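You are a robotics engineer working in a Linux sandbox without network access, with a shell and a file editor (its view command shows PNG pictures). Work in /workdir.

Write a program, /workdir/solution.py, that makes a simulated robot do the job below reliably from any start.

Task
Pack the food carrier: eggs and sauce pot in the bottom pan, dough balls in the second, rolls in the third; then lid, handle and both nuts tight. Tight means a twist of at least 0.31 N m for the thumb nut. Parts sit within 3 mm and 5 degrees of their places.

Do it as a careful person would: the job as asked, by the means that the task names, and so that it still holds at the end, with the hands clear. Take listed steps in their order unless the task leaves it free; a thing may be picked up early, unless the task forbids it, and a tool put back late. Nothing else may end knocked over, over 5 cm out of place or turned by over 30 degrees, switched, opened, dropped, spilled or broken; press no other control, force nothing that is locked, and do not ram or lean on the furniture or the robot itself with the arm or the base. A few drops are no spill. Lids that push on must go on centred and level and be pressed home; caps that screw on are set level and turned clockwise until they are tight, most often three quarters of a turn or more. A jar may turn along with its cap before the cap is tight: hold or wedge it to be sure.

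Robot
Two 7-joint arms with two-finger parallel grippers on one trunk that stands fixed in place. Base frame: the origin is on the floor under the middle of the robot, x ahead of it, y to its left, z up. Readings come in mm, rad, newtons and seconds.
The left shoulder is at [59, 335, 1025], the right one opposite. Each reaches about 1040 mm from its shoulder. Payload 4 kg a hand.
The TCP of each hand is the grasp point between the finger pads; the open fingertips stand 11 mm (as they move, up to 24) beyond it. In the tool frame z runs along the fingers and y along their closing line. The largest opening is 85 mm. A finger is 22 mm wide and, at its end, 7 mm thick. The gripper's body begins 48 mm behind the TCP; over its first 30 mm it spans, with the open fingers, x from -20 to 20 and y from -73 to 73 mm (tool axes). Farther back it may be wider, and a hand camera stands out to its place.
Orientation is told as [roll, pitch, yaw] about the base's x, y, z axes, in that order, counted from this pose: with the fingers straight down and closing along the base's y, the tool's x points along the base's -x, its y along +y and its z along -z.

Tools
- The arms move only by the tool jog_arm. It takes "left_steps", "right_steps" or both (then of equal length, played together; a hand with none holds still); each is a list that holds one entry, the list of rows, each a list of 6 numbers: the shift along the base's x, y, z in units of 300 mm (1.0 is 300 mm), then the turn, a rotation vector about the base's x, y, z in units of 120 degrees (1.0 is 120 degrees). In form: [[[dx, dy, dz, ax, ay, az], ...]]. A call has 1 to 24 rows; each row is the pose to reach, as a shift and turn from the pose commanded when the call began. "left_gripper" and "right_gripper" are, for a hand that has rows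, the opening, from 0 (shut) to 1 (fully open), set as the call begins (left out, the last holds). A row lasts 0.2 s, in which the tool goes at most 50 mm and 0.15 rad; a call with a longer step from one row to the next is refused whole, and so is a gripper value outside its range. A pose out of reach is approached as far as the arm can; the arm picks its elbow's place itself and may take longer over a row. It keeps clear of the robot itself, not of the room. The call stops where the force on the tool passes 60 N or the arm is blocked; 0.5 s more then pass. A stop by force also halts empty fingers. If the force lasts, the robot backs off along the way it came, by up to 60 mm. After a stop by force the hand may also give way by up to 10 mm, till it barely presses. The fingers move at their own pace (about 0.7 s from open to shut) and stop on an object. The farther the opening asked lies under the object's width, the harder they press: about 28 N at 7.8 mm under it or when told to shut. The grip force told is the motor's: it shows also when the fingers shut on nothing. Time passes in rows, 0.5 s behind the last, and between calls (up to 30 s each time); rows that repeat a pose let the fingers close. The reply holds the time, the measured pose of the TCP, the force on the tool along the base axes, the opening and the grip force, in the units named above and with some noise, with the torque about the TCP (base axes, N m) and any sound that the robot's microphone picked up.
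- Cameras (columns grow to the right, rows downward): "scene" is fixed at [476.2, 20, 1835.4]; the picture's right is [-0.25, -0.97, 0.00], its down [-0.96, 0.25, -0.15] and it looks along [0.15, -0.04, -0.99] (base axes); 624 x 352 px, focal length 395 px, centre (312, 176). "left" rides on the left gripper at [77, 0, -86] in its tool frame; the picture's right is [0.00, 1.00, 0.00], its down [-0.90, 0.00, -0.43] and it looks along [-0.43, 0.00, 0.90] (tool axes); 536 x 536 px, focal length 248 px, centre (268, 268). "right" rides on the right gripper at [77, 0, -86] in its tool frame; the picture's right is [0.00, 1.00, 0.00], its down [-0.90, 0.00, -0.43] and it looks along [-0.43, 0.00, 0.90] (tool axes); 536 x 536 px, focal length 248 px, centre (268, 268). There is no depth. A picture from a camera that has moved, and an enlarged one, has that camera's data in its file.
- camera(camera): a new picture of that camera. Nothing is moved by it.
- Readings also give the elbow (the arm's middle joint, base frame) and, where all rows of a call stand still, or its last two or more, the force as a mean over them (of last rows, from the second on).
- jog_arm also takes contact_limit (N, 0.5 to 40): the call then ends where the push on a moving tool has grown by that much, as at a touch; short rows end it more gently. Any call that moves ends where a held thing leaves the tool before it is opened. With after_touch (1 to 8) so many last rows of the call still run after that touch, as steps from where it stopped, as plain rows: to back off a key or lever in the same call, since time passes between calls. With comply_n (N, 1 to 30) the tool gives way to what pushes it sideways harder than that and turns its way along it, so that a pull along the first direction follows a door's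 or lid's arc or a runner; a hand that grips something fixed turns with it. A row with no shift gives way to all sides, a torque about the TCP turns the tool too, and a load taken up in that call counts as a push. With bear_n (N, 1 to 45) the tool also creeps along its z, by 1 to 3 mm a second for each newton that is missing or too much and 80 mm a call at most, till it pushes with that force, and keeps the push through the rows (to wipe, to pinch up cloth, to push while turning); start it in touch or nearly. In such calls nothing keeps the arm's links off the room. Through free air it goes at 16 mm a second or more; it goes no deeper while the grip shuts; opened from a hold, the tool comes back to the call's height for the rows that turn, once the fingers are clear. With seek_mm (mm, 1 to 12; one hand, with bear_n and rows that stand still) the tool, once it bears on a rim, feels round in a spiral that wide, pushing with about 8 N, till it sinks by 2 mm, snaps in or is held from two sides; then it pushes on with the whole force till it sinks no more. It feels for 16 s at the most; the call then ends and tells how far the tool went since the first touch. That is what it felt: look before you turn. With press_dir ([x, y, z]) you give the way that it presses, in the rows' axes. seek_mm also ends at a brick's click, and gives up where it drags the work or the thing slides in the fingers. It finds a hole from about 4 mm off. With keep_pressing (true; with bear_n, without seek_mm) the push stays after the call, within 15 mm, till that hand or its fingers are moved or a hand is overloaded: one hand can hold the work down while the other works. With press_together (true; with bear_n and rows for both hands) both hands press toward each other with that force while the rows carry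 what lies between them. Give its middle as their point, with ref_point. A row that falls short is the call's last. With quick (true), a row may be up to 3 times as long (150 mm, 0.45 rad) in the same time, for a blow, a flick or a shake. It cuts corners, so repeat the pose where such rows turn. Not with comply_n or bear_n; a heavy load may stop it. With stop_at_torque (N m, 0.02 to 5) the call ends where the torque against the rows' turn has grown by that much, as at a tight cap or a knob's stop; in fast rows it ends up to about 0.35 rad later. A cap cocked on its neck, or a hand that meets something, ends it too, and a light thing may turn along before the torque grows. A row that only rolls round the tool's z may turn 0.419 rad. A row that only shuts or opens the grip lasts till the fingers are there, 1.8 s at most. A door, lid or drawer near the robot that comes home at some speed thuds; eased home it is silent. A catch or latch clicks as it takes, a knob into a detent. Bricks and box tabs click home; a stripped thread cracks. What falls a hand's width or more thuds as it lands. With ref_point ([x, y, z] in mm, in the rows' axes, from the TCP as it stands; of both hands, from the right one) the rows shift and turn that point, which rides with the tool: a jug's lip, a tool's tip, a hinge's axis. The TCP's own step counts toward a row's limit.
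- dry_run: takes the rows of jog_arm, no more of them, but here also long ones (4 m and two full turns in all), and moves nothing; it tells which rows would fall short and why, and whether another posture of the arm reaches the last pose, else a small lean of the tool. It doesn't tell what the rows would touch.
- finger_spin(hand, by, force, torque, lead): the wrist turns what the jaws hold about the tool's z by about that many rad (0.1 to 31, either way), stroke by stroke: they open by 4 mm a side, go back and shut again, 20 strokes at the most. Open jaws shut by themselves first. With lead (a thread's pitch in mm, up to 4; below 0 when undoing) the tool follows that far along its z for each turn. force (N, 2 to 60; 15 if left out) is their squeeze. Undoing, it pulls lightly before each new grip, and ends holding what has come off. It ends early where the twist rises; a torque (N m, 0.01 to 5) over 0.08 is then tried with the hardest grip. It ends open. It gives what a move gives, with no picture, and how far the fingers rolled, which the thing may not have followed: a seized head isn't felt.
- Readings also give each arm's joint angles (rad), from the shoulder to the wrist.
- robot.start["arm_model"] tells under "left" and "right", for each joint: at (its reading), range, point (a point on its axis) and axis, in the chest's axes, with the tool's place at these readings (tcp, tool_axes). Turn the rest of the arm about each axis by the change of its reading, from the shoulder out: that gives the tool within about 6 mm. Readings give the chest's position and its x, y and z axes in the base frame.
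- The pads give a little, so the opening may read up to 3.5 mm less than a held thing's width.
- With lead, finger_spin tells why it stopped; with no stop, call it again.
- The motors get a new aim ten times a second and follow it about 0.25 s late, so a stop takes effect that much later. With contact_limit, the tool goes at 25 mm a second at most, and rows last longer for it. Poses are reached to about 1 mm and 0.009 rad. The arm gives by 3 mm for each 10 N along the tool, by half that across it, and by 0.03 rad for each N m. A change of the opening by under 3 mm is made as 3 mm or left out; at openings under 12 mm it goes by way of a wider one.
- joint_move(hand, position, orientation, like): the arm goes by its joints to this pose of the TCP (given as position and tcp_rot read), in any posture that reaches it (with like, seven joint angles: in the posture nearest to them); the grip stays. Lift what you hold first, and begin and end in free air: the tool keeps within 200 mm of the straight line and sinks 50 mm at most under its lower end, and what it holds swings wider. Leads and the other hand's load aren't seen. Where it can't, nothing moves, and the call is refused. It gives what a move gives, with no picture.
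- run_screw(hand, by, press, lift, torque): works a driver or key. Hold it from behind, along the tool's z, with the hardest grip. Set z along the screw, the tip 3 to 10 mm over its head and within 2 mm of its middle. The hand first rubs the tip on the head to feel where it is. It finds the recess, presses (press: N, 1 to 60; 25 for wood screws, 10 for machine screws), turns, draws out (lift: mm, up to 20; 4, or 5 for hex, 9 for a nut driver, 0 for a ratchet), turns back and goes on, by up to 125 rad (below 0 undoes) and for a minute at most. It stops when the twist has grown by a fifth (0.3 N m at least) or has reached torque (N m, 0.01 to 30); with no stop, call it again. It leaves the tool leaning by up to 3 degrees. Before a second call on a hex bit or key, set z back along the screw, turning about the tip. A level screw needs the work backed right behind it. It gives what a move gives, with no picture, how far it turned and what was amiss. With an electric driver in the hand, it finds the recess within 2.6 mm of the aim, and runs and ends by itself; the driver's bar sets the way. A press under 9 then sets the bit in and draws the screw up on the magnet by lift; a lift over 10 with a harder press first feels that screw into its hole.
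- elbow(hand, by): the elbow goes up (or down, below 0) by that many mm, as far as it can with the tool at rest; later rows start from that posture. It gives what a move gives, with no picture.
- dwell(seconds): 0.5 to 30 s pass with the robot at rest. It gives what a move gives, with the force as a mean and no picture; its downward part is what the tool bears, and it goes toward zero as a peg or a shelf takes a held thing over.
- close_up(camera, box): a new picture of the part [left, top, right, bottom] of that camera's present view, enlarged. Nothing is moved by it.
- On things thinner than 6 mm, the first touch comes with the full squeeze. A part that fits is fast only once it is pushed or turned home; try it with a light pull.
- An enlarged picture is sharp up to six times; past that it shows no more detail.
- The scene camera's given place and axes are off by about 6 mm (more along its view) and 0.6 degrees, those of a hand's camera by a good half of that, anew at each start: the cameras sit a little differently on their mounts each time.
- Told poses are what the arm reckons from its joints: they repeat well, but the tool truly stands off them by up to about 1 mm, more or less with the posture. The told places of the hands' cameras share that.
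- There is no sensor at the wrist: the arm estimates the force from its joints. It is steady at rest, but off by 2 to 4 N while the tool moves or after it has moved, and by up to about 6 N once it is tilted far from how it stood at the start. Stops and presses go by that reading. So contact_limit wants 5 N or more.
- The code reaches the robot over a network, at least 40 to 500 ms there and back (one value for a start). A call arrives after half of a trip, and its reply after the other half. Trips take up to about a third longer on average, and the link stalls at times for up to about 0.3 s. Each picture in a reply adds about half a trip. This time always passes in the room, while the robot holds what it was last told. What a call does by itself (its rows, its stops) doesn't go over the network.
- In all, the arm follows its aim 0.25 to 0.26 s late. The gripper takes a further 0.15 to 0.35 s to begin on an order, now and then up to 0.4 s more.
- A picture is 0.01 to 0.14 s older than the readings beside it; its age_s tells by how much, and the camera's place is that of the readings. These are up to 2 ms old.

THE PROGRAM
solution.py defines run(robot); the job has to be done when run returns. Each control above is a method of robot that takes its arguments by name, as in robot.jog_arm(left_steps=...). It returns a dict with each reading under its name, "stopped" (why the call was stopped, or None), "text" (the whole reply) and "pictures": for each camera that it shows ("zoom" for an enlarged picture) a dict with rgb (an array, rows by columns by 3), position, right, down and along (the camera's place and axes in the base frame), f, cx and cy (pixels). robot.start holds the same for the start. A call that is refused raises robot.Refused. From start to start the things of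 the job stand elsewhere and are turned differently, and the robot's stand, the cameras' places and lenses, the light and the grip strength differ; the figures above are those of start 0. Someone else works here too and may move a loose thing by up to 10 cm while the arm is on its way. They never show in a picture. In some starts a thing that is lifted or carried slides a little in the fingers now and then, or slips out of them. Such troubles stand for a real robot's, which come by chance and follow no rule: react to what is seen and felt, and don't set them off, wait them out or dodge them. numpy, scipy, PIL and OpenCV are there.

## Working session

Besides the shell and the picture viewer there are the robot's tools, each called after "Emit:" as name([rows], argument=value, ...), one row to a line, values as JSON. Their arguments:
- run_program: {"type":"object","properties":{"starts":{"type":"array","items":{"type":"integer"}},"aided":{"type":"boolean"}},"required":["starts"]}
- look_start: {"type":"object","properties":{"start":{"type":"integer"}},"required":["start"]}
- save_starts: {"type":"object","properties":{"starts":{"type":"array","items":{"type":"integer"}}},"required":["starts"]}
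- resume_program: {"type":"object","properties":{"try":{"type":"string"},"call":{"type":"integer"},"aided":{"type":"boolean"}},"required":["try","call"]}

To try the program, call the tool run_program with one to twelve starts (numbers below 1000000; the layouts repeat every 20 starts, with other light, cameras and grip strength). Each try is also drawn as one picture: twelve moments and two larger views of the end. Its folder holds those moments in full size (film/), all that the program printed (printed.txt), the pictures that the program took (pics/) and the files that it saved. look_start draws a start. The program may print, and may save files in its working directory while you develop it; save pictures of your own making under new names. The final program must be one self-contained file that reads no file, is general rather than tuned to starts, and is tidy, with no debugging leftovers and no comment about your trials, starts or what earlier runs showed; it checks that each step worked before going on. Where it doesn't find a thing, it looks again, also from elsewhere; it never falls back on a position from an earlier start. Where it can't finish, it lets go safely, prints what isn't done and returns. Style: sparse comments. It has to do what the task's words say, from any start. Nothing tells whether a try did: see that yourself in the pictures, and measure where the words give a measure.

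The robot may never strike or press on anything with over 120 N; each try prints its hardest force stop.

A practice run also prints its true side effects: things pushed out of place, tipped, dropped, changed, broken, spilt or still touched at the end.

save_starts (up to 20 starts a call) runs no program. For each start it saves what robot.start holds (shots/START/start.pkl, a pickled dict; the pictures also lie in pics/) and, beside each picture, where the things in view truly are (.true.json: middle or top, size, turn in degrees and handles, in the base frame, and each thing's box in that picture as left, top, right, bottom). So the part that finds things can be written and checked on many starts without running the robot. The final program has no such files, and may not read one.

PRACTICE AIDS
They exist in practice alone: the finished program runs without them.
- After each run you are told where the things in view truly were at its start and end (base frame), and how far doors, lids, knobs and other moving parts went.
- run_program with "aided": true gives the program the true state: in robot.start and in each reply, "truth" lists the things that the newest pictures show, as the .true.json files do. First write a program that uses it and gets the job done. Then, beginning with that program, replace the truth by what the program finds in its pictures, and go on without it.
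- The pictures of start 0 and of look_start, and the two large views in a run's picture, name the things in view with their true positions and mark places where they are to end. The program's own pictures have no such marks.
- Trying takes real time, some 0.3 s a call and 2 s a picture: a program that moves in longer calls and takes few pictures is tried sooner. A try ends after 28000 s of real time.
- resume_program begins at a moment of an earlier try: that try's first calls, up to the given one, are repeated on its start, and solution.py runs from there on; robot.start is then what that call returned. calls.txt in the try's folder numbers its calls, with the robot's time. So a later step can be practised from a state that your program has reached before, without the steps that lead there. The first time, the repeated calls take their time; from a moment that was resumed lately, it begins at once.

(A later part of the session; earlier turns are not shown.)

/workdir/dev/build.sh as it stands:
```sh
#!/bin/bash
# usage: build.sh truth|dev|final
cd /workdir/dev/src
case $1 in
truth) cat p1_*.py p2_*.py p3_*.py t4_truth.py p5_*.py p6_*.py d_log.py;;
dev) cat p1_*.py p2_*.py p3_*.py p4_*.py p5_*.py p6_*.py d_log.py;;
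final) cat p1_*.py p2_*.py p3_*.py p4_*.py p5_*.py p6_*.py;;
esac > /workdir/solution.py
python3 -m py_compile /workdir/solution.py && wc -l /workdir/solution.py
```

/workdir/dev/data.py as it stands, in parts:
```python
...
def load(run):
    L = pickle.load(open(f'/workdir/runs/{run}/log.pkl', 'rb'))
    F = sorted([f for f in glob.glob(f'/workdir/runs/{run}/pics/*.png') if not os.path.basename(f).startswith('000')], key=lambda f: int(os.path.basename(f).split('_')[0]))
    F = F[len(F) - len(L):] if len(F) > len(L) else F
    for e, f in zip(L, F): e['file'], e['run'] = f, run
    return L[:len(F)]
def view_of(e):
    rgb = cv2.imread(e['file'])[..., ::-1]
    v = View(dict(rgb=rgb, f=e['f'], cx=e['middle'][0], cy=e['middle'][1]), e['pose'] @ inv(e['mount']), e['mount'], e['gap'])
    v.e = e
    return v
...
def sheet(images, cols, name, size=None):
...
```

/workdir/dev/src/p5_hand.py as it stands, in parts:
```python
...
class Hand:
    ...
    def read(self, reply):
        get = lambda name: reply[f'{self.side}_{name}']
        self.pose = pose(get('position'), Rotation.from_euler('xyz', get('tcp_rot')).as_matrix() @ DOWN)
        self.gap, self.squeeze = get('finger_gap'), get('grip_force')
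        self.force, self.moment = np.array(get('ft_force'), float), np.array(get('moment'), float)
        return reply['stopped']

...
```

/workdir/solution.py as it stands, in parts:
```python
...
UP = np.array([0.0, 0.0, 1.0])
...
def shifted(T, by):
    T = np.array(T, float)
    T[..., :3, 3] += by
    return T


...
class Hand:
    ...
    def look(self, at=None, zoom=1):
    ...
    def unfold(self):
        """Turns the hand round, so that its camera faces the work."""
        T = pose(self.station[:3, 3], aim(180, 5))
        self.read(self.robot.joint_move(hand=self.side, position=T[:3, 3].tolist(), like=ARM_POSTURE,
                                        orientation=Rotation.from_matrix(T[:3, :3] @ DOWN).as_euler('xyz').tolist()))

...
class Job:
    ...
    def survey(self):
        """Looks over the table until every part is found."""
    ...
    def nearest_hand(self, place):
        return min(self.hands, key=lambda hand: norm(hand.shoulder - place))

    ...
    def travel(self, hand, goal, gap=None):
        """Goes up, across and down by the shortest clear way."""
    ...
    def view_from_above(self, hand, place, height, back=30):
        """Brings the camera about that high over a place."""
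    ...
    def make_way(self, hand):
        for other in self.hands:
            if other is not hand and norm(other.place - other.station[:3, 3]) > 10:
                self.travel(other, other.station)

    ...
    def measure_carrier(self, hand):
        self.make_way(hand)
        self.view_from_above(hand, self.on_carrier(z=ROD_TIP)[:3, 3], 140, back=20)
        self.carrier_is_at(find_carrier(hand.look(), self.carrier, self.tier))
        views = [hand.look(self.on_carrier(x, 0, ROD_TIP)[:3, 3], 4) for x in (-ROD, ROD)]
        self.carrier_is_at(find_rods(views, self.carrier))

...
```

View /workdir/tmp/a.png

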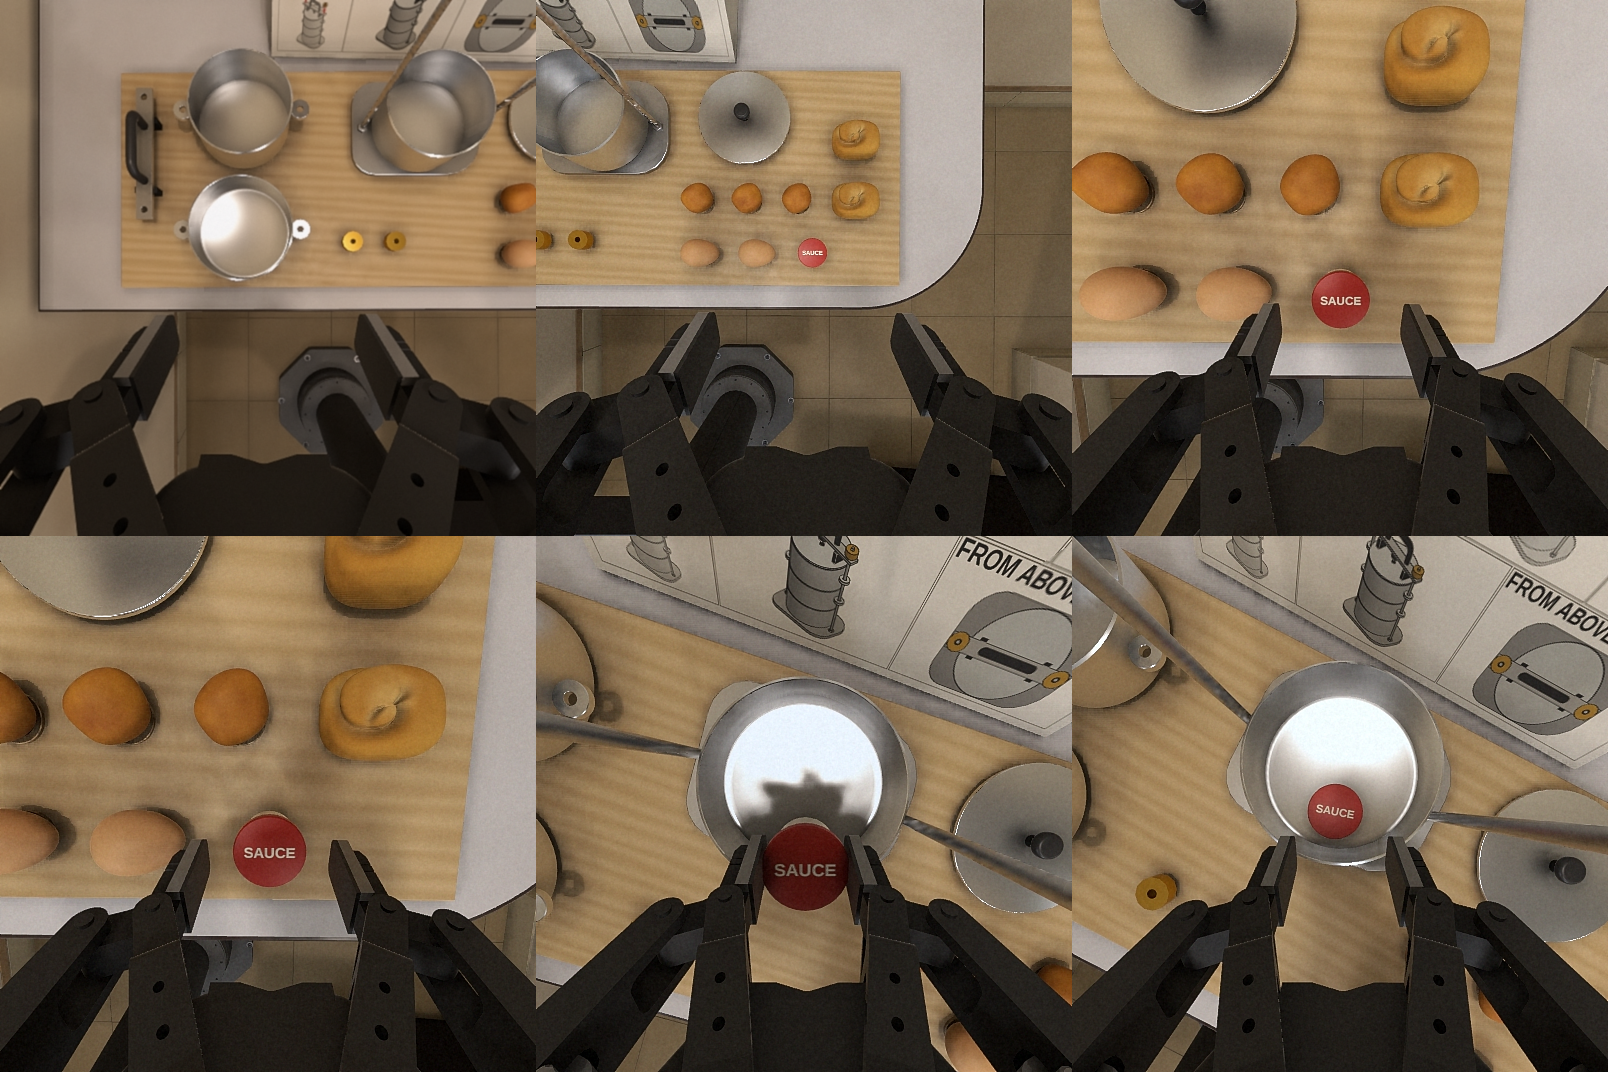

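View /workdir/tmp/b.png

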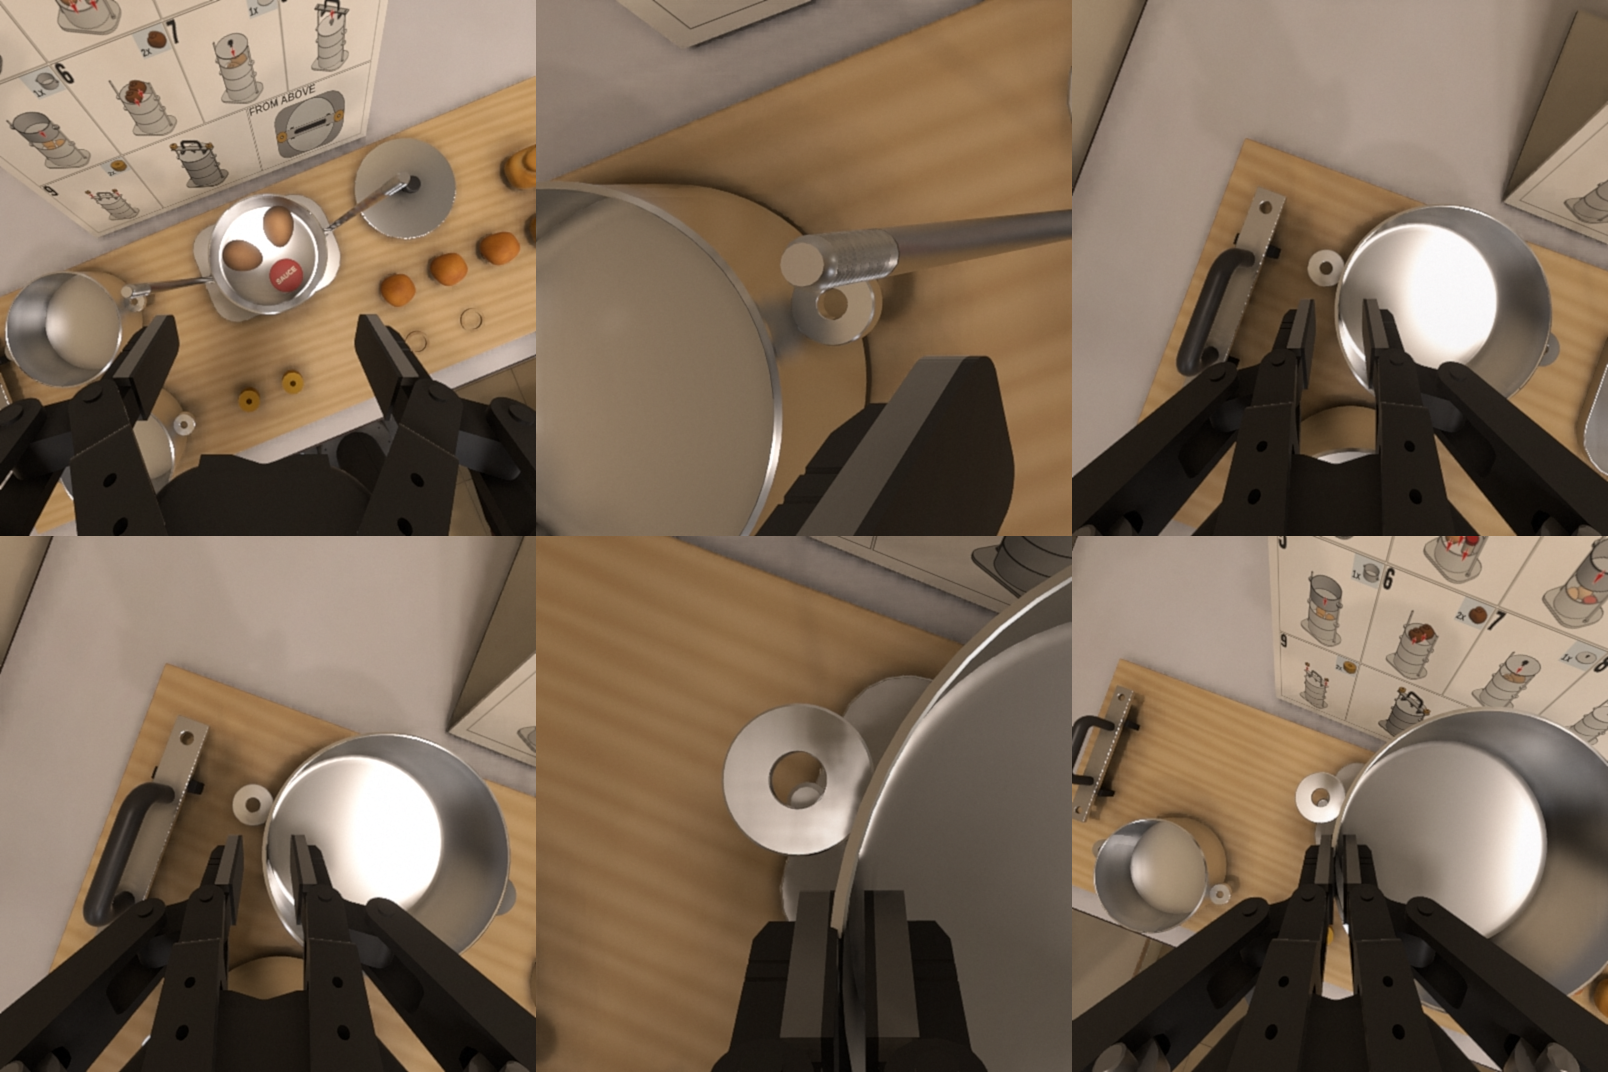

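```bash
cd /workdir; cat > tmp/x_views.py <<'E'


def _work(self):
    for hand in self.hands:
        hand.unfold()
    self.survey()
    for hand in self.hands:
        for x, y in ((40, -150), (90, 60), (-90, 0), (20, 130)):
            self.travel(hand, shifted(hand.station, (x, y * np.sign(hand.shoulder[1]), 0)))
            hand.look()
        self.travel(hand, hand.station)
    for thing in self.things:
        if thing.kind == 'carrier':
            for hand in self.hands:
                self.measure_carrier(hand)
            continue
        hand = self.nearest_hand(thing.place)
        self.make_way(hand)
        self.view_from_above(hand, thing.place + thing.height * UP, 130, back=20)
        hand.look()


Job.work = _work
E
bash dev/build.sh truth; cat tmp/x_views.py >> solution.py
```

```text
1176 /workdir/solution.py
```

Emit:
run_program(starts=[7,8,9,10,11,12,13,14,15,16,17,18], aided=true)

```text
start 7: the program ran to its end; ended at 87 s after 63 calls; force stops 0; side effects: none; picture: runs/022_start7/film.png
truly, at the start (base frame, mm): stacking pan middle [629.0, 305.0, 757.0], turned -90.0 degrees; stacking pan middle [799.0, 305.0, 757.0], turned -90.0 degrees; boiled egg middle [594.0, -113.0, 748.0], turned -88.0 degrees; boiled egg middle [594.0, -198.0, 748.0], turned -88.0 degrees; sauce pot middle [594.0, -280.0, 747.0], turned -90.0 degrees; dough ball middle [678.0, -107.0, 745.0], turned -84.0 degrees; dough ball middle [678.0, -182.0, 745.0], turned -84.0 degrees; dough ball middle [678.0, -257.0, 745.0], turned -84.0 degrees; knotted roll middle [674.0, -345.0, 748.0], turned -90.0 degrees; knotted roll middle [764.0, -345.0, 748.0], turned -90.0 degrees; carrier lid middle [804.0, -175.0, 742.0], turned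 -90.0 degrees; carrier handle middle [744.0, 450.0, 763.0], turned 0.0 degrees; thumb nut middle [614.0, 140.0, 736.0], turned -90.0 degrees; thumb nut middle [614.0, 75.0, 736.0], turned -90.0 degrees; carrier parts board middle [714.0, 40.0, 725.0], turned -90.0 degrees; bottom pan middle [789.0, 40.0, 839.0], turned -90.0 degrees
truly, at the end (base frame, mm): stacking pan middle [629.0, 305.0, 757.0], turned -90.0 degrees; stacking pan middle [799.0, 305.0, 757.0], turned -90.0 degrees; boiled egg middle [594.0, -113.0, 748.0], turned -88.0 degrees; boiled egg middle [594.0, -198.0, 748.0], turned -88.0 degrees; sauce pot middle [594.0, -280.0, 747.0], turned -90.0 degrees; dough ball middle [678.0, -107.0, 745.0], turned -84.0 degrees; dough ball middle [678.0, -182.0, 745.0], turned -84.0 degrees; dough ball middle [678.0, -257.0, 745.0], turned -84.0 degrees; knotted roll middle [674.0, -345.0, 748.0], turned -90.0 degrees; knotted roll middle [764.0, -345.0, 748.0], turned -90.0 degrees; carrier lid middle [804.0, -175.0, 742.0], turned -90.0 degrees; carrier handle middle [744.0, 450.0, 763.0], turned 0.0 degrees; thumb nut middle [614.0, 140.0, 736.0], turned -90.0 degrees; thumb nut middle [614.0, 75.0, 736.0], turned -90.0 degrees; bottom pan middle [789.0, 40.0, 839.0], turned -90.0 degrees; carrier parts board middle [714.0, 40.0, 725.0], turned -90.0 degrees
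Not done: eggs and sauce pot, second pan, dough balls, third pan, rolls, lid, handle, nuts
calls 63 time None cpu 4

start 8: the program ran to its end; ended at 92 s after 63 calls; force stops 0; side effects: none; picture: runs/022_start8/film.png
truly, at the start (base frame, mm): stacking pan middle [629.0, 305.0, 757.0], turned -90.0 degrees; stacking pan middle [799.0, 305.0, 757.0], turned -90.0 degrees; boiled egg middle [594.0, -113.0, 748.0], turned -88.0 degrees; boiled egg middle [594.0, -198.0, 748.0], turned -88.0 degrees; sauce pot middle [594.0, -280.0, 747.0], turned -90.0 degrees; dough ball middle [678.0, -107.0, 745.0], turned -84.0 degrees; dough ball middle [678.0, -182.0, 745.0], turned -84.0 degrees; dough ball middle [678.0, -257.0, 745.0], turned -84.0 degrees; knotted roll middle [674.0, -345.0, 748.0], turned -90.0 degrees; knotted roll middle [764.0, -345.0, 748.0], turned -90.0 degrees; carrier lid middle [804.0, -175.0, 742.0], turned -90.0 degrees; carrier handle middle [744.0, 450.0, 763.0], turned 0.0 degrees; thumb nut middle [614.0, 140.0, 736.0], turned -90.0 degrees; thumb nut middle [614.0, 75.0, 736.0], turned -90.0 degrees; carrier parts board middle [714.0, 40.0, 725.0], turned -90.0 degrees; bottom pan middle [789.0, 40.0, 839.0], turned -90.0 degrees
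truly, at the end (base frame, mm): stacking pan middle [629.0, 305.0, 757.0], turned -90.0 degrees; stacking pan middle [799.0, 305.0, 757.0], turned -90.0 degrees; boiled egg middle [594.0, -113.0, 748.0], turned -88.0 degrees; boiled egg middle [594.0, -198.0, 748.0], turned -88.0 degrees; sauce pot middle [594.0, -280.0, 747.0], turned -90.0 degrees; dough ball middle [678.0, -107.0, 745.0], turned -84.0 degrees; dough ball middle [678.0, -182.0, 745.0], turned -84.0 degrees; dough ball middle [678.0, -257.0, 745.0], turned -84.0 degrees; knotted roll middle [700.0, -318.0, 748.0], turned -90.0 degrees; knotted roll middle [764.0, -345.0, 748.0], turned -90.0 degrees; carrier lid middle [804.0, -175.0, 742.0], turned -90.0 degrees; carrier handle middle [744.0, 450.0, 763.0], turned 0.0 degrees; thumb nut middle [614.0, 140.0, 736.0], turned -90.0 degrees; thumb nut middle [614.0, 75.0, 736.0], turned -90.0 degrees; bottom pan middle [789.0, 40.0, 839.0], turned -90.0 degrees; carrier parts board middle [714.0, 40.0, 725.0], turned -90.0 degrees
Not done: eggs and sauce pot, second pan, dough balls, third pan, rolls, lid, handle, nuts
calls 63 time None cpu 4

start 9: the program ran to its end; ended at 114 s after 63 calls; force stops 0; side effects: none; picture: runs/022_start9/film.png
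truly, at the start (base frame, mm): stacking pan middle [629.0, 305.0, 757.0], turned -90.0 degrees; stacking pan middle [799.0, 305.0, 757.0], turned -90.0 degrees; boiled egg middle [594.0, -113.0, 748.0], turned -88.0 degrees; boiled egg middle [594.0, -198.0, 748.0], turned -88.0 degrees; sauce pot middle [594.0, -280.0, 747.0], turned -90.0 degrees; dough ball middle [678.0, -107.0, 745.0], turned -84.0 degrees; dough ball middle [678.0, -182.0, 745.0], turned -84.0 degrees; dough ball middle [678.0, -257.0, 745.0], turned -84.0 degrees; knotted roll middle [674.0, -345.0, 748.0], turned -90.0 degrees; knotted roll middle [764.0, -345.0, 748.0], turned -90.0 degrees; carrier lid middle [804.0, -175.0, 742.0], turned -90.0 degrees; carrier handle middle [744.0, 450.0, 763.0], turned 0.0 degrees; thumb nut middle [614.0, 140.0, 736.0], turned -90.0 degrees; thumb nut middle [614.0, 75.0, 736.0], turned -90.0 degrees
truly, at the end (base frame, mm): stacking pan middle [629.0, 305.0, 757.0], turned -90.0 degrees; stacking pan middle [799.0, 305.0, 757.0], turned -90.0 degrees; boiled egg middle [594.0, -113.0, 748.0], turned -88.0 degrees; boiled egg middle [594.0, -198.0, 748.0], turned -88.0 degrees; sauce pot middle [594.0, -280.0, 747.0], turned -90.0 degrees; dough ball middle [678.0, -107.0, 745.0], turned -84.0 degrees; dough ball middle [678.0, -182.0, 745.0], turned -84.0 degrees; dough ball middle [678.0, -257.0, 745.0], turned -84.0 degrees; knotted roll middle [674.0, -345.0, 748.0], turned -90.0 degrees; knotted roll middle [764.0, -345.0, 748.0], turned -90.0 degrees; carrier lid middle [804.0, -175.0, 742.0], turned -90.0 degrees; carrier handle middle [744.0, 450.0, 763.0], turned 0.0 degrees; thumb nut middle [614.0, 140.0, 736.0], turned -90.0 degrees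; thumb nut middle [614.0, 75.0, 736.0], turned -90.0 degrees; bottom pan middle [789.0, 40.0, 839.0], turned -90.0 degrees; carrier parts board middle [714.0, 40.0, 725.0], turned -90.0 degrees
Not done: eggs and sauce pot, second pan, dough balls, third pan, rolls, lid, handle, nuts
calls 63 time None cpu 4

start 10: the program ran to its end; ended at 98 s after 63 calls; force stops 0; side effects: none; picture: runs/022_start10/film.png
truly, at the start (base frame, mm): stacking pan middle [629.0, 305.0, 757.0], turned -90.0 degrees; stacking pan middle [799.0, 305.0, 757.0], turned -90.0 degrees; boiled egg middle [594.0, -113.0, 748.0], turned -88.0 degrees; boiled egg middle [594.0, -198.0, 748.0], turned -88.0 degrees; sauce pot middle [594.0, -280.0, 747.0], turned -90.0 degrees; dough ball middle [678.0, -107.0, 745.0], turned -84.0 degrees; dough ball middle [678.0, -182.0, 745.0], turned -84.0 degrees; dough ball middle [678.0, -257.0, 745.0], turned -84.0 degrees; knotted roll middle [674.0, -345.0, 748.0], turned -90.0 degrees; knotted roll middle [764.0, -345.0, 748.0], turned -90.0 degrees; carrier lid middle [804.0, -175.0, 742.0], turned -90.0 degrees; carrier handle middle [744.0, 450.0, 763.0], turned 0.0 degrees; thumb nut middle [614.0, 140.0, 736.0], turned -90.0 degrees; thumb nut middle [614.0, 75.0, 736.0], turned -90.0 degrees; carrier parts board middle [714.0, 40.0, 725.0], turned -90.0 degrees
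truly, at the end (base frame, mm): stacking pan middle [629.0, 305.0, 757.0], turned -90.0 degrees; stacking pan middle [799.0, 305.0, 757.0], turned -90.0 degrees; boiled egg middle [594.0, -113.0, 748.0], turned -88.0 degrees; boiled egg middle [594.0, -198.0, 748.0], turned -88.0 degrees; sauce pot middle [594.0, -280.0, 747.0], turned -90.0 degrees; dough ball middle [678.0, -107.0, 745.0], turned -84.0 degrees; dough ball middle [678.0, -182.0, 745.0], turned -84.0 degrees; dough ball middle [678.0, -257.0, 745.0], turned -84.0 degrees; knotted roll middle [674.0, -345.0, 748.0], turned -90.0 degrees; knotted roll middle [764.0, -345.0, 748.0], turned -90.0 degrees; carrier lid middle [804.0, -175.0, 742.0], turned -90.0 degrees; carrier handle middle [744.0, 450.0, 763.0], turned 0.0 degrees; thumb nut middle [614.0, 140.0, 736.0], turned -90.0 degrees; thumb nut middle [614.0, 75.0, 736.0], turned -90.0 degrees; bottom pan middle [789.0, 40.0, 839.0], turned -90.0 degrees; carrier parts board middle [714.0, 40.0, 725.0], turned -90.0 degrees
Not done: eggs and sauce pot, second pan, dough balls, third pan, rolls, lid, handle, nuts
calls 63 time None cpu 4

start 11: the program ran to its end; ended at 105 s after 63 calls; force stops 0; side effects: none; picture: runs/022_start11/film.png
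truly, at the start (base frame, mm): stacking pan middle [629.0, 305.0, 757.0], turned -90.0 degrees; stacking pan middle [799.0, 305.0, 757.0], turned -90.0 degrees; boiled egg middle [594.0, -113.0, 748.0], turned -88.0 degrees; boiled egg middle [594.0, -198.0, 748.0], turned -88.0 degrees; sauce pot middle [594.0, -280.0, 747.0], turned -90.0 degrees; dough ball middle [678.0, -107.0, 745.0], turned -84.0 degrees; dough ball middle [678.0, -182.0, 745.0], turned -84.0 degrees; dough ball middle [678.0, -257.0, 745.0], turned -84.0 degrees; knotted roll middle [674.0, -345.0, 748.0], turned -90.0 degrees; knotted roll middle [764.0, -345.0, 748.0], turned -90.0 degrees; carrier lid middle [804.0, -175.0, 742.0], turned -90.0 degrees; carrier handle middle [744.0, 450.0, 763.0], turned 0.0 degrees; thumb nut middle [614.0, 140.0, 736.0], turned -90.0 degrees; thumb nut middle [614.0, 75.0, 736.0], turned -90.0 degrees
truly, at the end (base frame, mm): stacking pan middle [629.0, 305.0, 757.0], turned -90.0 degrees; stacking pan middle [799.0, 305.0, 757.0], turned -90.0 degrees; boiled egg middle [594.0, -113.0, 748.0], turned -88.0 degrees; boiled egg middle [594.0, -198.0, 748.0], turned -88.0 degrees; sauce pot middle [594.0, -280.0, 747.0], turned -90.0 degrees; dough ball middle [678.0, -107.0, 745.0], turned -84.0 degrees; dough ball middle [678.0, -182.0, 745.0], turned -84.0 degrees; dough ball middle [678.0, -257.0, 745.0], turned -84.0 degrees; knotted roll middle [674.0, -345.0, 748.0], turned -90.0 degrees; knotted roll middle [764.0, -345.0, 748.0], turned -90.0 degrees; carrier lid middle [804.0, -175.0, 742.0], turned -90.0 degrees; carrier handle middle [744.0, 450.0, 763.0], turned 0.0 degrees; thumb nut middle [614.0, 140.0, 736.0], turned -90.0 degrees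; thumb nut middle [614.0, 75.0, 736.0], turned -90.0 degrees; bottom pan middle [789.0, 40.0, 839.0], turned -90.0 degrees; carrier parts board middle [714.0, 40.0, 725.0], turned -90.0 degrees
Not done: eggs and sauce pot, second pan, dough balls, third pan, rolls, lid, handle, nuts
calls 63 time None cpu 4

start 12: the program ran to its end; ended at 88 s after 63 calls; force stops 0; side effects: none; picture: runs/022_start12/film.png
truly, at the start (base frame, mm): stacking pan middle [629.0, 305.0, 757.0], turned -90.0 degrees; stacking pan middle [799.0, 305.0, 757.0], turned -90.0 degrees; boiled egg middle [594.0, -113.0, 748.0], turned -88.0 degrees; boiled egg middle [594.0, -198.0, 748.0], turned -88.0 degrees; sauce pot middle [594.0, -280.0, 747.0], turned -90.0 degrees; dough ball middle [678.0, -107.0, 745.0], turned -84.0 degrees; dough ball middle [678.0, -182.0, 745.0], turned -84.0 degrees; dough ball middle [678.0, -257.0, 745.0], turned -84.0 degrees; knotted roll middle [674.0, -345.0, 748.0], turned -90.0 degrees; knotted roll middle [764.0, -345.0, 748.0], turned -90.0 degrees; carrier lid middle [804.0, -175.0, 742.0], turned -90.0 degrees; carrier handle middle [744.0, 450.0, 763.0], turned 0.0 degrees; thumb nut middle [614.0, 140.0, 736.0], turned -90.0 degrees; thumb nut middle [614.0, 75.0, 736.0], turned -90.0 degrees
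truly, at the end (base frame, mm): stacking pan middle [629.0, 305.0, 757.0], turned -90.0 degrees; stacking pan middle [799.0, 305.0, 757.0], turned -90.0 degrees; boiled egg middle [594.0, -113.0, 748.0], turned -88.0 degrees; boiled egg middle [594.0, -198.0, 748.0], turned -88.0 degrees; sauce pot middle [594.0, -280.0, 747.0], turned -90.0 degrees; dough ball middle [678.0, -107.0, 745.0], turned -84.0 degrees; dough ball middle [678.0, -182.0, 745.0], turned -84.0 degrees; dough ball middle [678.0, -257.0, 745.0], turned -84.0 degrees; knotted roll middle [674.0, -345.0, 748.0], turned -90.0 degrees; knotted roll middle [764.0, -345.0, 748.0], turned -90.0 degrees; carrier lid middle [804.0, -175.0, 742.0], turned -90.0 degrees; carrier handle middle [744.0, 450.0, 763.0], turned 0.0 degrees; thumb nut middle [614.0, 140.0, 736.0], turned -90.0 degrees; thumb nut middle [614.0, 75.0, 736.0], turned -90.0 degrees; bottom pan middle [789.0, 40.0, 839.0], turned -90.0 degrees; carrier parts board middle [714.0, 40.0, 725.0], turned -90.0 degrees
Not done: eggs and sauce pot, second pan, dough balls, third pan, rolls, lid, handle, nuts
calls 63 time None cpu 4

start 13: the program ran to its end; ended at 115 s after 63 calls; force stops 0; side effects: none; picture: runs/022_start13/film.png
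truly, at the start (base frame, mm): stacking pan middle [629.0, 305.0, 757.0], turned -90.0 degrees; stacking pan middle [799.0, 305.0, 757.0], turned -90.0 degrees; boiled egg middle [594.0, -113.0, 748.0], turned -88.0 degrees; boiled egg middle [594.0, -198.0, 748.0], turned -88.0 degrees; sauce pot middle [594.0, -280.0, 747.0], turned -90.0 degrees; dough ball middle [678.0, -107.0, 745.0], turned -84.0 degrees; dough ball middle [678.0, -182.0, 745.0], turned -84.0 degrees; dough ball middle [678.0, -257.0, 745.0], turned -84.0 degrees; knotted roll middle [674.0, -345.0, 748.0], turned -90.0 degrees; knotted roll middle [764.0, -345.0, 748.0], turned -90.0 degrees; carrier lid middle [804.0, -175.0, 742.0], turned -90.0 degrees; carrier handle middle [744.0, 450.0, 763.0], turned 0.0 degrees; thumb nut middle [614.0, 140.0, 736.0], turned -90.0 degrees; thumb nut middle [614.0, 75.0, 736.0], turned -90.0 degrees; carrier parts board middle [714.0, 40.0, 725.0], turned -90.0 degrees; bottom pan middle [789.0, 40.0, 839.0], turned -90.0 degrees
truly, at the end (base frame, mm): stacking pan middle [629.0, 305.0, 757.0], turned -90.0 degrees; stacking pan middle [799.0, 305.0, 757.0], turned -90.0 degrees; boiled egg middle [594.0, -113.0, 748.0], turned -88.0 degrees; boiled egg middle [594.0, -198.0, 748.0], turned -88.0 degrees; sauce pot middle [594.0, -280.0, 747.0], turned -90.0 degrees; dough ball middle [678.0, -107.0, 745.0], turned -84.0 degrees; dough ball middle [678.0, -182.0, 745.0], turned -84.0 degrees; dough ball middle [678.0, -257.0, 745.0], turned -84.0 degrees; knotted roll middle [674.0, -345.0, 748.0], turned -90.0 degrees; knotted roll middle [764.0, -345.0, 748.0], turned -90.0 degrees; carrier lid middle [804.0, -175.0, 742.0], turned -90.0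 degrees; carrier handle middle [744.0, 450.0, 763.0], turned 0.0 degrees; thumb nut middle [614.0, 140.0, 736.0], turned -90.0 degrees; thumb nut middle [614.0, 75.0, 736.0], turned -90.0 degrees; bottom pan middle [789.0, 40.0, 839.0], turned -90.0 degrees; carrier parts board middle [714.0, 40.0, 725.0], turned -90.0 degrees
Not done: eggs and sauce pot, second pan, dough balls, third pan, rolls, lid, handle, nuts
calls 63 time None cpu 4

start 14: the program ran to its end; ended at 117 s after 63 calls; force stops 0; side effects: none; picture: runs/022_start14/film.png
truly, at the start (base frame, mm): stacking pan middle [629.0, 305.0, 757.0], turned -90.0 degrees; stacking pan middle [799.0, 305.0, 757.0], turned -90.0 degrees; boiled egg middle [594.0, -113.0, 748.0], turned -88.0 degrees; boiled egg middle [594.0, -198.0, 748.0], turned -88.0 degrees; sauce pot middle [594.0, -280.0, 747.0], turned -90.0 degrees; dough ball middle [678.0, -107.0, 745.0], turned -84.0 degrees; dough ball middle [678.0, -182.0, 745.0], turned -84.0 degrees; dough ball middle [678.0, -257.0, 745.0], turned -84.0 degrees; knotted roll middle [674.0, -345.0, 748.0], turned -90.0 degrees; knotted roll middle [764.0, -345.0, 748.0], turned -90.0 degrees; carrier lid middle [804.0, -175.0, 742.0], turned -90.0 degrees; carrier handle middle [744.0, 450.0, 763.0], turned 0.0 degrees; thumb nut middle [614.0, 140.0, 736.0], turned -90.0 degrees; thumb nut middle [614.0, 75.0, 736.0], turned -90.0 degrees; carrier parts board middle [714.0, 40.0, 725.0], turned -90.0 degrees
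truly, at the end (base frame, mm): stacking pan middle [629.0, 305.0, 757.0], turned -90.0 degrees; stacking pan middle [799.0, 305.0, 757.0], turned -90.0 degrees; boiled egg middle [594.0, -113.0, 748.0], turned -88.0 degrees; boiled egg middle [594.0, -198.0, 748.0], turned -88.0 degrees; sauce pot middle [594.0, -280.0, 747.0], turned -90.0 degrees; dough ball middle [678.0, -107.0, 745.0], turned -84.0 degrees; dough ball middle [678.0, -182.0, 745.0], turned -84.0 degrees; dough ball middle [678.0, -257.0, 745.0], turned -84.0 degrees; knotted roll middle [674.0, -345.0, 748.0], turned -90.0 degrees; knotted roll middle [764.0, -345.0, 748.0], turned -90.0 degrees; carrier lid middle [804.0, -175.0, 742.0], turned -90.0 degrees; carrier handle middle [744.0, 450.0, 763.0], turned 0.0 degrees; thumb nut middle [614.0, 140.0, 736.0], turned -90.0 degrees; thumb nut middle [614.0, 75.0, 736.0], turned -90.0 degrees; bottom pan middle [789.0, 40.0, 839.0], turned -90.0 degrees; carrier parts board middle [714.0, 40.0, 725.0], turned -90.0 degrees
Not done: eggs and sauce pot, second pan, dough balls, third pan, rolls, lid, handle, nuts
calls 63 time None cpu 4

start 15: the program ran to its end; ended at 101 s after 63 calls; force stops 0; side effects: none; picture: runs/022_start15/film.png
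truly, at the start (base frame, mm): stacking pan middle [629.0, 305.0, 757.0], turned -90.0 degrees; stacking pan middle [799.0, 305.0, 757.0], turned -90.0 degrees; boiled egg middle [594.0, -113.0, 748.0], turned -88.0 degrees; boiled egg middle [594.0, -198.0, 748.0], turned -88.0 degrees; sauce pot middle [594.0, -280.0, 747.0], turned -90.0 degrees; dough ball middle [678.0, -107.0, 745.0], turned -84.0 degrees; dough ball middle [678.0, -182.0, 745.0], turned -84.0 degrees; dough ball middle [678.0, -257.0, 745.0], turned -84.0 degrees; knotted roll middle [674.0, -345.0, 748.0], turned -90.0 degrees; knotted roll middle [764.0, -345.0, 748.0], turned -90.0 degrees; carrier lid middle [804.0, -175.0, 742.0], turned -90.0 degrees; carrier handle middle [744.0, 450.0, 763.0], turned 0.0 degrees; thumb nut middle [614.0, 140.0, 736.0], turned -90.0 degrees; thumb nut middle [614.0, 75.0, 736.0], turned -90.0 degrees; carrier parts board middle [714.0, 40.0, 725.0], turned -90.0 degrees; bottom pan middle [789.0, 40.0, 839.0], turned -90.0 degrees
truly, at the end (base frame, mm): stacking pan middle [629.0, 305.0, 757.0], turned -90.0 degrees; stacking pan middle [799.0, 305.0, 757.0], turned -90.0 degrees; boiled egg middle [594.0, -113.0, 748.0], turned -88.0 degrees; boiled egg middle [594.0, -198.0, 748.0], turned -88.0 degrees; sauce pot middle [594.0, -280.0, 747.0], turned -90.0 degrees; dough ball middle [678.0, -107.0, 745.0], turned -84.0 degrees; dough ball middle [678.0, -182.0, 745.0], turned -84.0 degrees; dough ball middle [678.0, -257.0, 745.0], turned -84.0 degrees; knotted roll middle [674.0, -345.0, 748.0], turned -90.0 degrees; knotted roll middle [764.0, -345.0, 748.0], turned -90.0 degrees; carrier lid middle [804.0, -175.0, 742.0], turned -90.0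 degrees; carrier handle middle [744.0, 450.0, 763.0], turned 0.0 degrees; thumb nut middle [614.0, 140.0, 736.0], turned -90.0 degrees; thumb nut middle [614.0, 75.0, 736.0], turned -90.0 degrees; bottom pan middle [789.0, 40.0, 839.0], turned -90.0 degrees; carrier parts board middle [714.0, 40.0, 725.0], turned -90.0 degrees
Not done: eggs and sauce pot, second pan, dough balls, third pan, rolls, lid, handle, nuts
calls 63 time None cpu 4

start 16: the program ran to its end; ended at 106 s after 63 calls; force stops 0; side effects: none; picture: runs/022_start16/film.png
truly, at the start (base frame, mm): stacking pan middle [629.0, 305.0, 757.0], turned -90.0 degrees; stacking pan middle [799.0, 305.0, 757.0], turned -90.0 degrees; boiled egg middle [594.0, -113.0, 748.0], turned -88.0 degrees; boiled egg middle [594.0, -198.0, 748.0], turned -88.0 degrees; sauce pot middle [594.0, -280.0, 747.0], turned -90.0 degrees; dough ball middle [678.0, -107.0, 745.0], turned -84.0 degrees; dough ball middle [678.0, -182.0, 745.0], turned -84.0 degrees; dough ball middle [678.0, -257.0, 745.0], turned -84.0 degrees; knotted roll middle [674.0, -345.0, 748.0], turned -90.0 degrees; knotted roll middle [764.0, -345.0, 748.0], turned -90.0 degrees; carrier lid middle [804.0, -175.0, 742.0], turned -90.0 degrees; carrier handle middle [744.0, 450.0, 763.0], turned 0.0 degrees; thumb nut middle [614.0, 140.0, 736.0], turned -90.0 degrees; thumb nut middle [614.0, 75.0, 736.0], turned -90.0 degrees; carrier parts board middle [714.0, 40.0, 725.0], turned -90.0 degrees; bottom pan middle [789.0, 40.0, 839.0], turned -90.0 degrees
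truly, at the end (base frame, mm): stacking pan middle [629.0, 305.0, 757.0], turned -90.0 degrees; stacking pan middle [799.0, 305.0, 757.0], turned -90.0 degrees; boiled egg middle [594.0, -113.0, 748.0], turned -88.0 degrees; boiled egg middle [594.0, -198.0, 748.0], turned -88.0 degrees; sauce pot middle [594.0, -280.0, 747.0], turned -90.0 degrees; dough ball middle [678.0, -107.0, 745.0], turned -84.0 degrees; dough ball middle [678.0, -182.0, 745.0], turned -84.0 degrees; dough ball middle [678.0, -257.0, 745.0], turned -84.0 degrees; knotted roll middle [674.0, -345.0, 748.0], turned -90.0 degrees; knotted roll middle [764.0, -345.0, 748.0], turned -90.0 degrees; carrier lid middle [804.0, -175.0, 742.0], turned -90.0 degrees; carrier handle middle [744.0, 450.0, 763.0], turned 0.0 degrees; thumb nut middle [614.0, 140.0, 736.0], turned -90.0 degrees; thumb nut middle [614.0, 75.0, 736.0], turned -90.0 degrees; bottom pan middle [789.0, 40.0, 839.0], turned -90.0 degrees; carrier parts board middle [714.0, 40.0, 725.0], turned -90.0 degrees
Not done: eggs and sauce pot, second pan, dough balls, third pan, rolls, lid, handle, nuts
calls 63 time None cpu 4

start 17: the program ran to its end; ended at 117 s after 63 calls; force stops 0; side effects: none; picture: runs/022_start17/film.png
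truly, at the start (base frame, mm): stacking pan middle [629.0, 305.0, 757.0], turned -90.0 degrees; stacking pan middle [799.0, 305.0, 757.0], turned -90.0 degrees; boiled egg middle [594.0, -113.0, 748.0], turned -88.0 degrees; boiled egg middle [594.0, -198.0, 748.0], turned -88.0 degrees; sauce pot middle [594.0, -280.0, 747.0], turned -90.0 degrees; dough ball middle [678.0, -107.0, 745.0], turned -84.0 degrees; dough ball middle [678.0, -182.0, 745.0], turned -84.0 degrees; dough ball middle [678.0, -257.0, 745.0], turned -84.0 degrees; knotted roll middle [674.0, -345.0, 748.0], turned -90.0 degrees; knotted roll middle [764.0, -345.0, 748.0], turned -90.0 degrees; carrier lid middle [804.0, -175.0, 742.0], turned -90.0 degrees; carrier handle middle [744.0, 450.0, 763.0], turned 0.0 degrees; thumb nut middle [614.0, 140.0, 736.0], turned -90.0 degrees; thumb nut middle [614.0, 75.0, 736.0], turned -90.0 degrees; carrier parts board middle [714.0, 40.0, 725.0], turned -90.0 degrees
truly, at the end (base frame, mm): stacking pan middle [629.0, 305.0, 757.0], turned -90.0 degrees; stacking pan middle [799.0, 305.0, 757.0], turned -90.0 degrees; boiled egg middle [594.0, -113.0, 748.0], turned -88.0 degrees; boiled egg middle [594.0, -198.0, 748.0], turned -88.0 degrees; sauce pot middle [594.0, -280.0, 747.0], turned -90.0 degrees; dough ball middle [678.0, -107.0, 745.0], turned -84.0 degrees; dough ball middle [678.0, -182.0, 745.0], turned -84.0 degrees; dough ball middle [678.0, -257.0, 745.0], turned -84.0 degrees; knotted roll middle [674.0, -345.0, 748.0], turned -90.0 degrees; knotted roll middle [764.0, -345.0, 748.0], turned -90.0 degrees; carrier lid middle [804.0, -175.0, 742.0], turned -90.0 degrees; carrier handle middle [744.0, 450.0, 763.0], turned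 0.0 degrees; thumb nut middle [614.0, 140.0, 736.0], turned -90.0 degrees; thumb nut middle [614.0, 75.0, 736.0], turned -90.0 degrees; bottom pan middle [789.0, 40.0, 839.0], turned -90.0 degrees; carrier parts board middle [714.0, 40.0, 725.0], turned -90.0 degrees
Not done: eggs and sauce pot, second pan, dough balls, third pan, rolls, lid, handle, nuts
calls 63 time None cpu 4

start 18: the program ran to its end; ended at 95 s after 63 calls; force stops 0; side effects: none; picture: runs/022_start18/film.png
truly, at the start (base frame, mm): stacking pan middle [629.0, 305.0, 757.0], turned -90.0 degrees; stacking pan middle [799.0, 305.0, 757.0], turned -90.0 degrees; boiled egg middle [594.0, -113.0, 748.0], turned -88.0 degrees; boiled egg middle [594.0, -198.0, 748.0], turned -88.0 degrees; sauce pot middle [594.0, -280.0, 747.0], turned -90.0 degrees; dough ball middle [678.0, -107.0, 745.0], turned -84.0 degrees; dough ball middle [678.0, -182.0, 745.0], turned -84.0 degrees; dough ball middle [678.0, -257.0, 745.0], turned -84.0 degrees; knotted roll middle [674.0, -345.0, 748.0], turned -90.0 degrees; knotted roll middle [764.0, -345.0, 748.0], turned -90.0 degrees; carrier lid middle [804.0, -175.0, 742.0], turned -90.0 degrees; carrier handle middle [744.0, 450.0, 763.0], turned 0.0 degrees; thumb nut middle [614.0, 140.0, 736.0], turned -90.0 degrees; thumb nut middle [614.0, 75.0, 736.0], turned -90.0 degrees; carrier parts board middle [714.0, 40.0, 725.0], turned -90.0 degrees; bottom pan middle [789.0, 40.0, 839.0], turned -90.0 degrees
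truly, at the end (base frame, mm): stacking pan middle [629.0, 305.0, 757.0], turned -90.0 degrees; stacking pan middle [799.0, 305.0, 757.0], turned -90.0 degrees; boiled egg middle [594.0, -113.0, 748.0], turned -88.0 degrees; boiled egg middle [594.0, -198.0, 748.0], turned -88.0 degrees; sauce pot middle [594.0, -280.0, 747.0], turned -90.0 degrees; dough ball middle [678.0, -107.0, 745.0], turned -84.0 degrees; dough ball middle [678.0, -182.0, 745.0], turned -84.0 degrees; dough ball middle [678.0, -257.0, 745.0], turned -84.0 degrees; knotted roll middle [674.0, -345.0, 748.0], turned -90.0 degrees; knotted roll middle [764.0, -345.0, 748.0], turned -90.0 degrees; carrier lid middle [804.0, -175.0, 742.0], turned -90.0 degrees; carrier handle middle [744.0, 450.0, 763.0], turned 0.0 degrees; thumb nut middle [614.0, 140.0, 736.0], turned -90.0 degrees; thumb nut middle [614.0, 75.0, 736.0], turned -90.0 degrees; bottom pan middle [789.0, 40.0, 839.0], turned -90.0 degrees; carrier parts board middle [714.0, 40.0, 725.0], turned -90.0 degrees
Not done: eggs and sauce pot, second pan, dough balls, third pan, rolls, lid, handle, nuts
calls 63 time None cpu 4
```

```bash
cd /workdir; cat > tmp/a.py <<'E'
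exec(open('/workdir/dev/data.py').read())
ims=[]
for s in range(7,19):
    L=load(f'022_start{s}')
    ims+= [view_of(L[0]).rgb[20:310],view_of(L[1]).rgb[20:310]]
sheet(ims,4,'a.png',480)
E
python3 tmp/a.py
```

```text
(no output)
```

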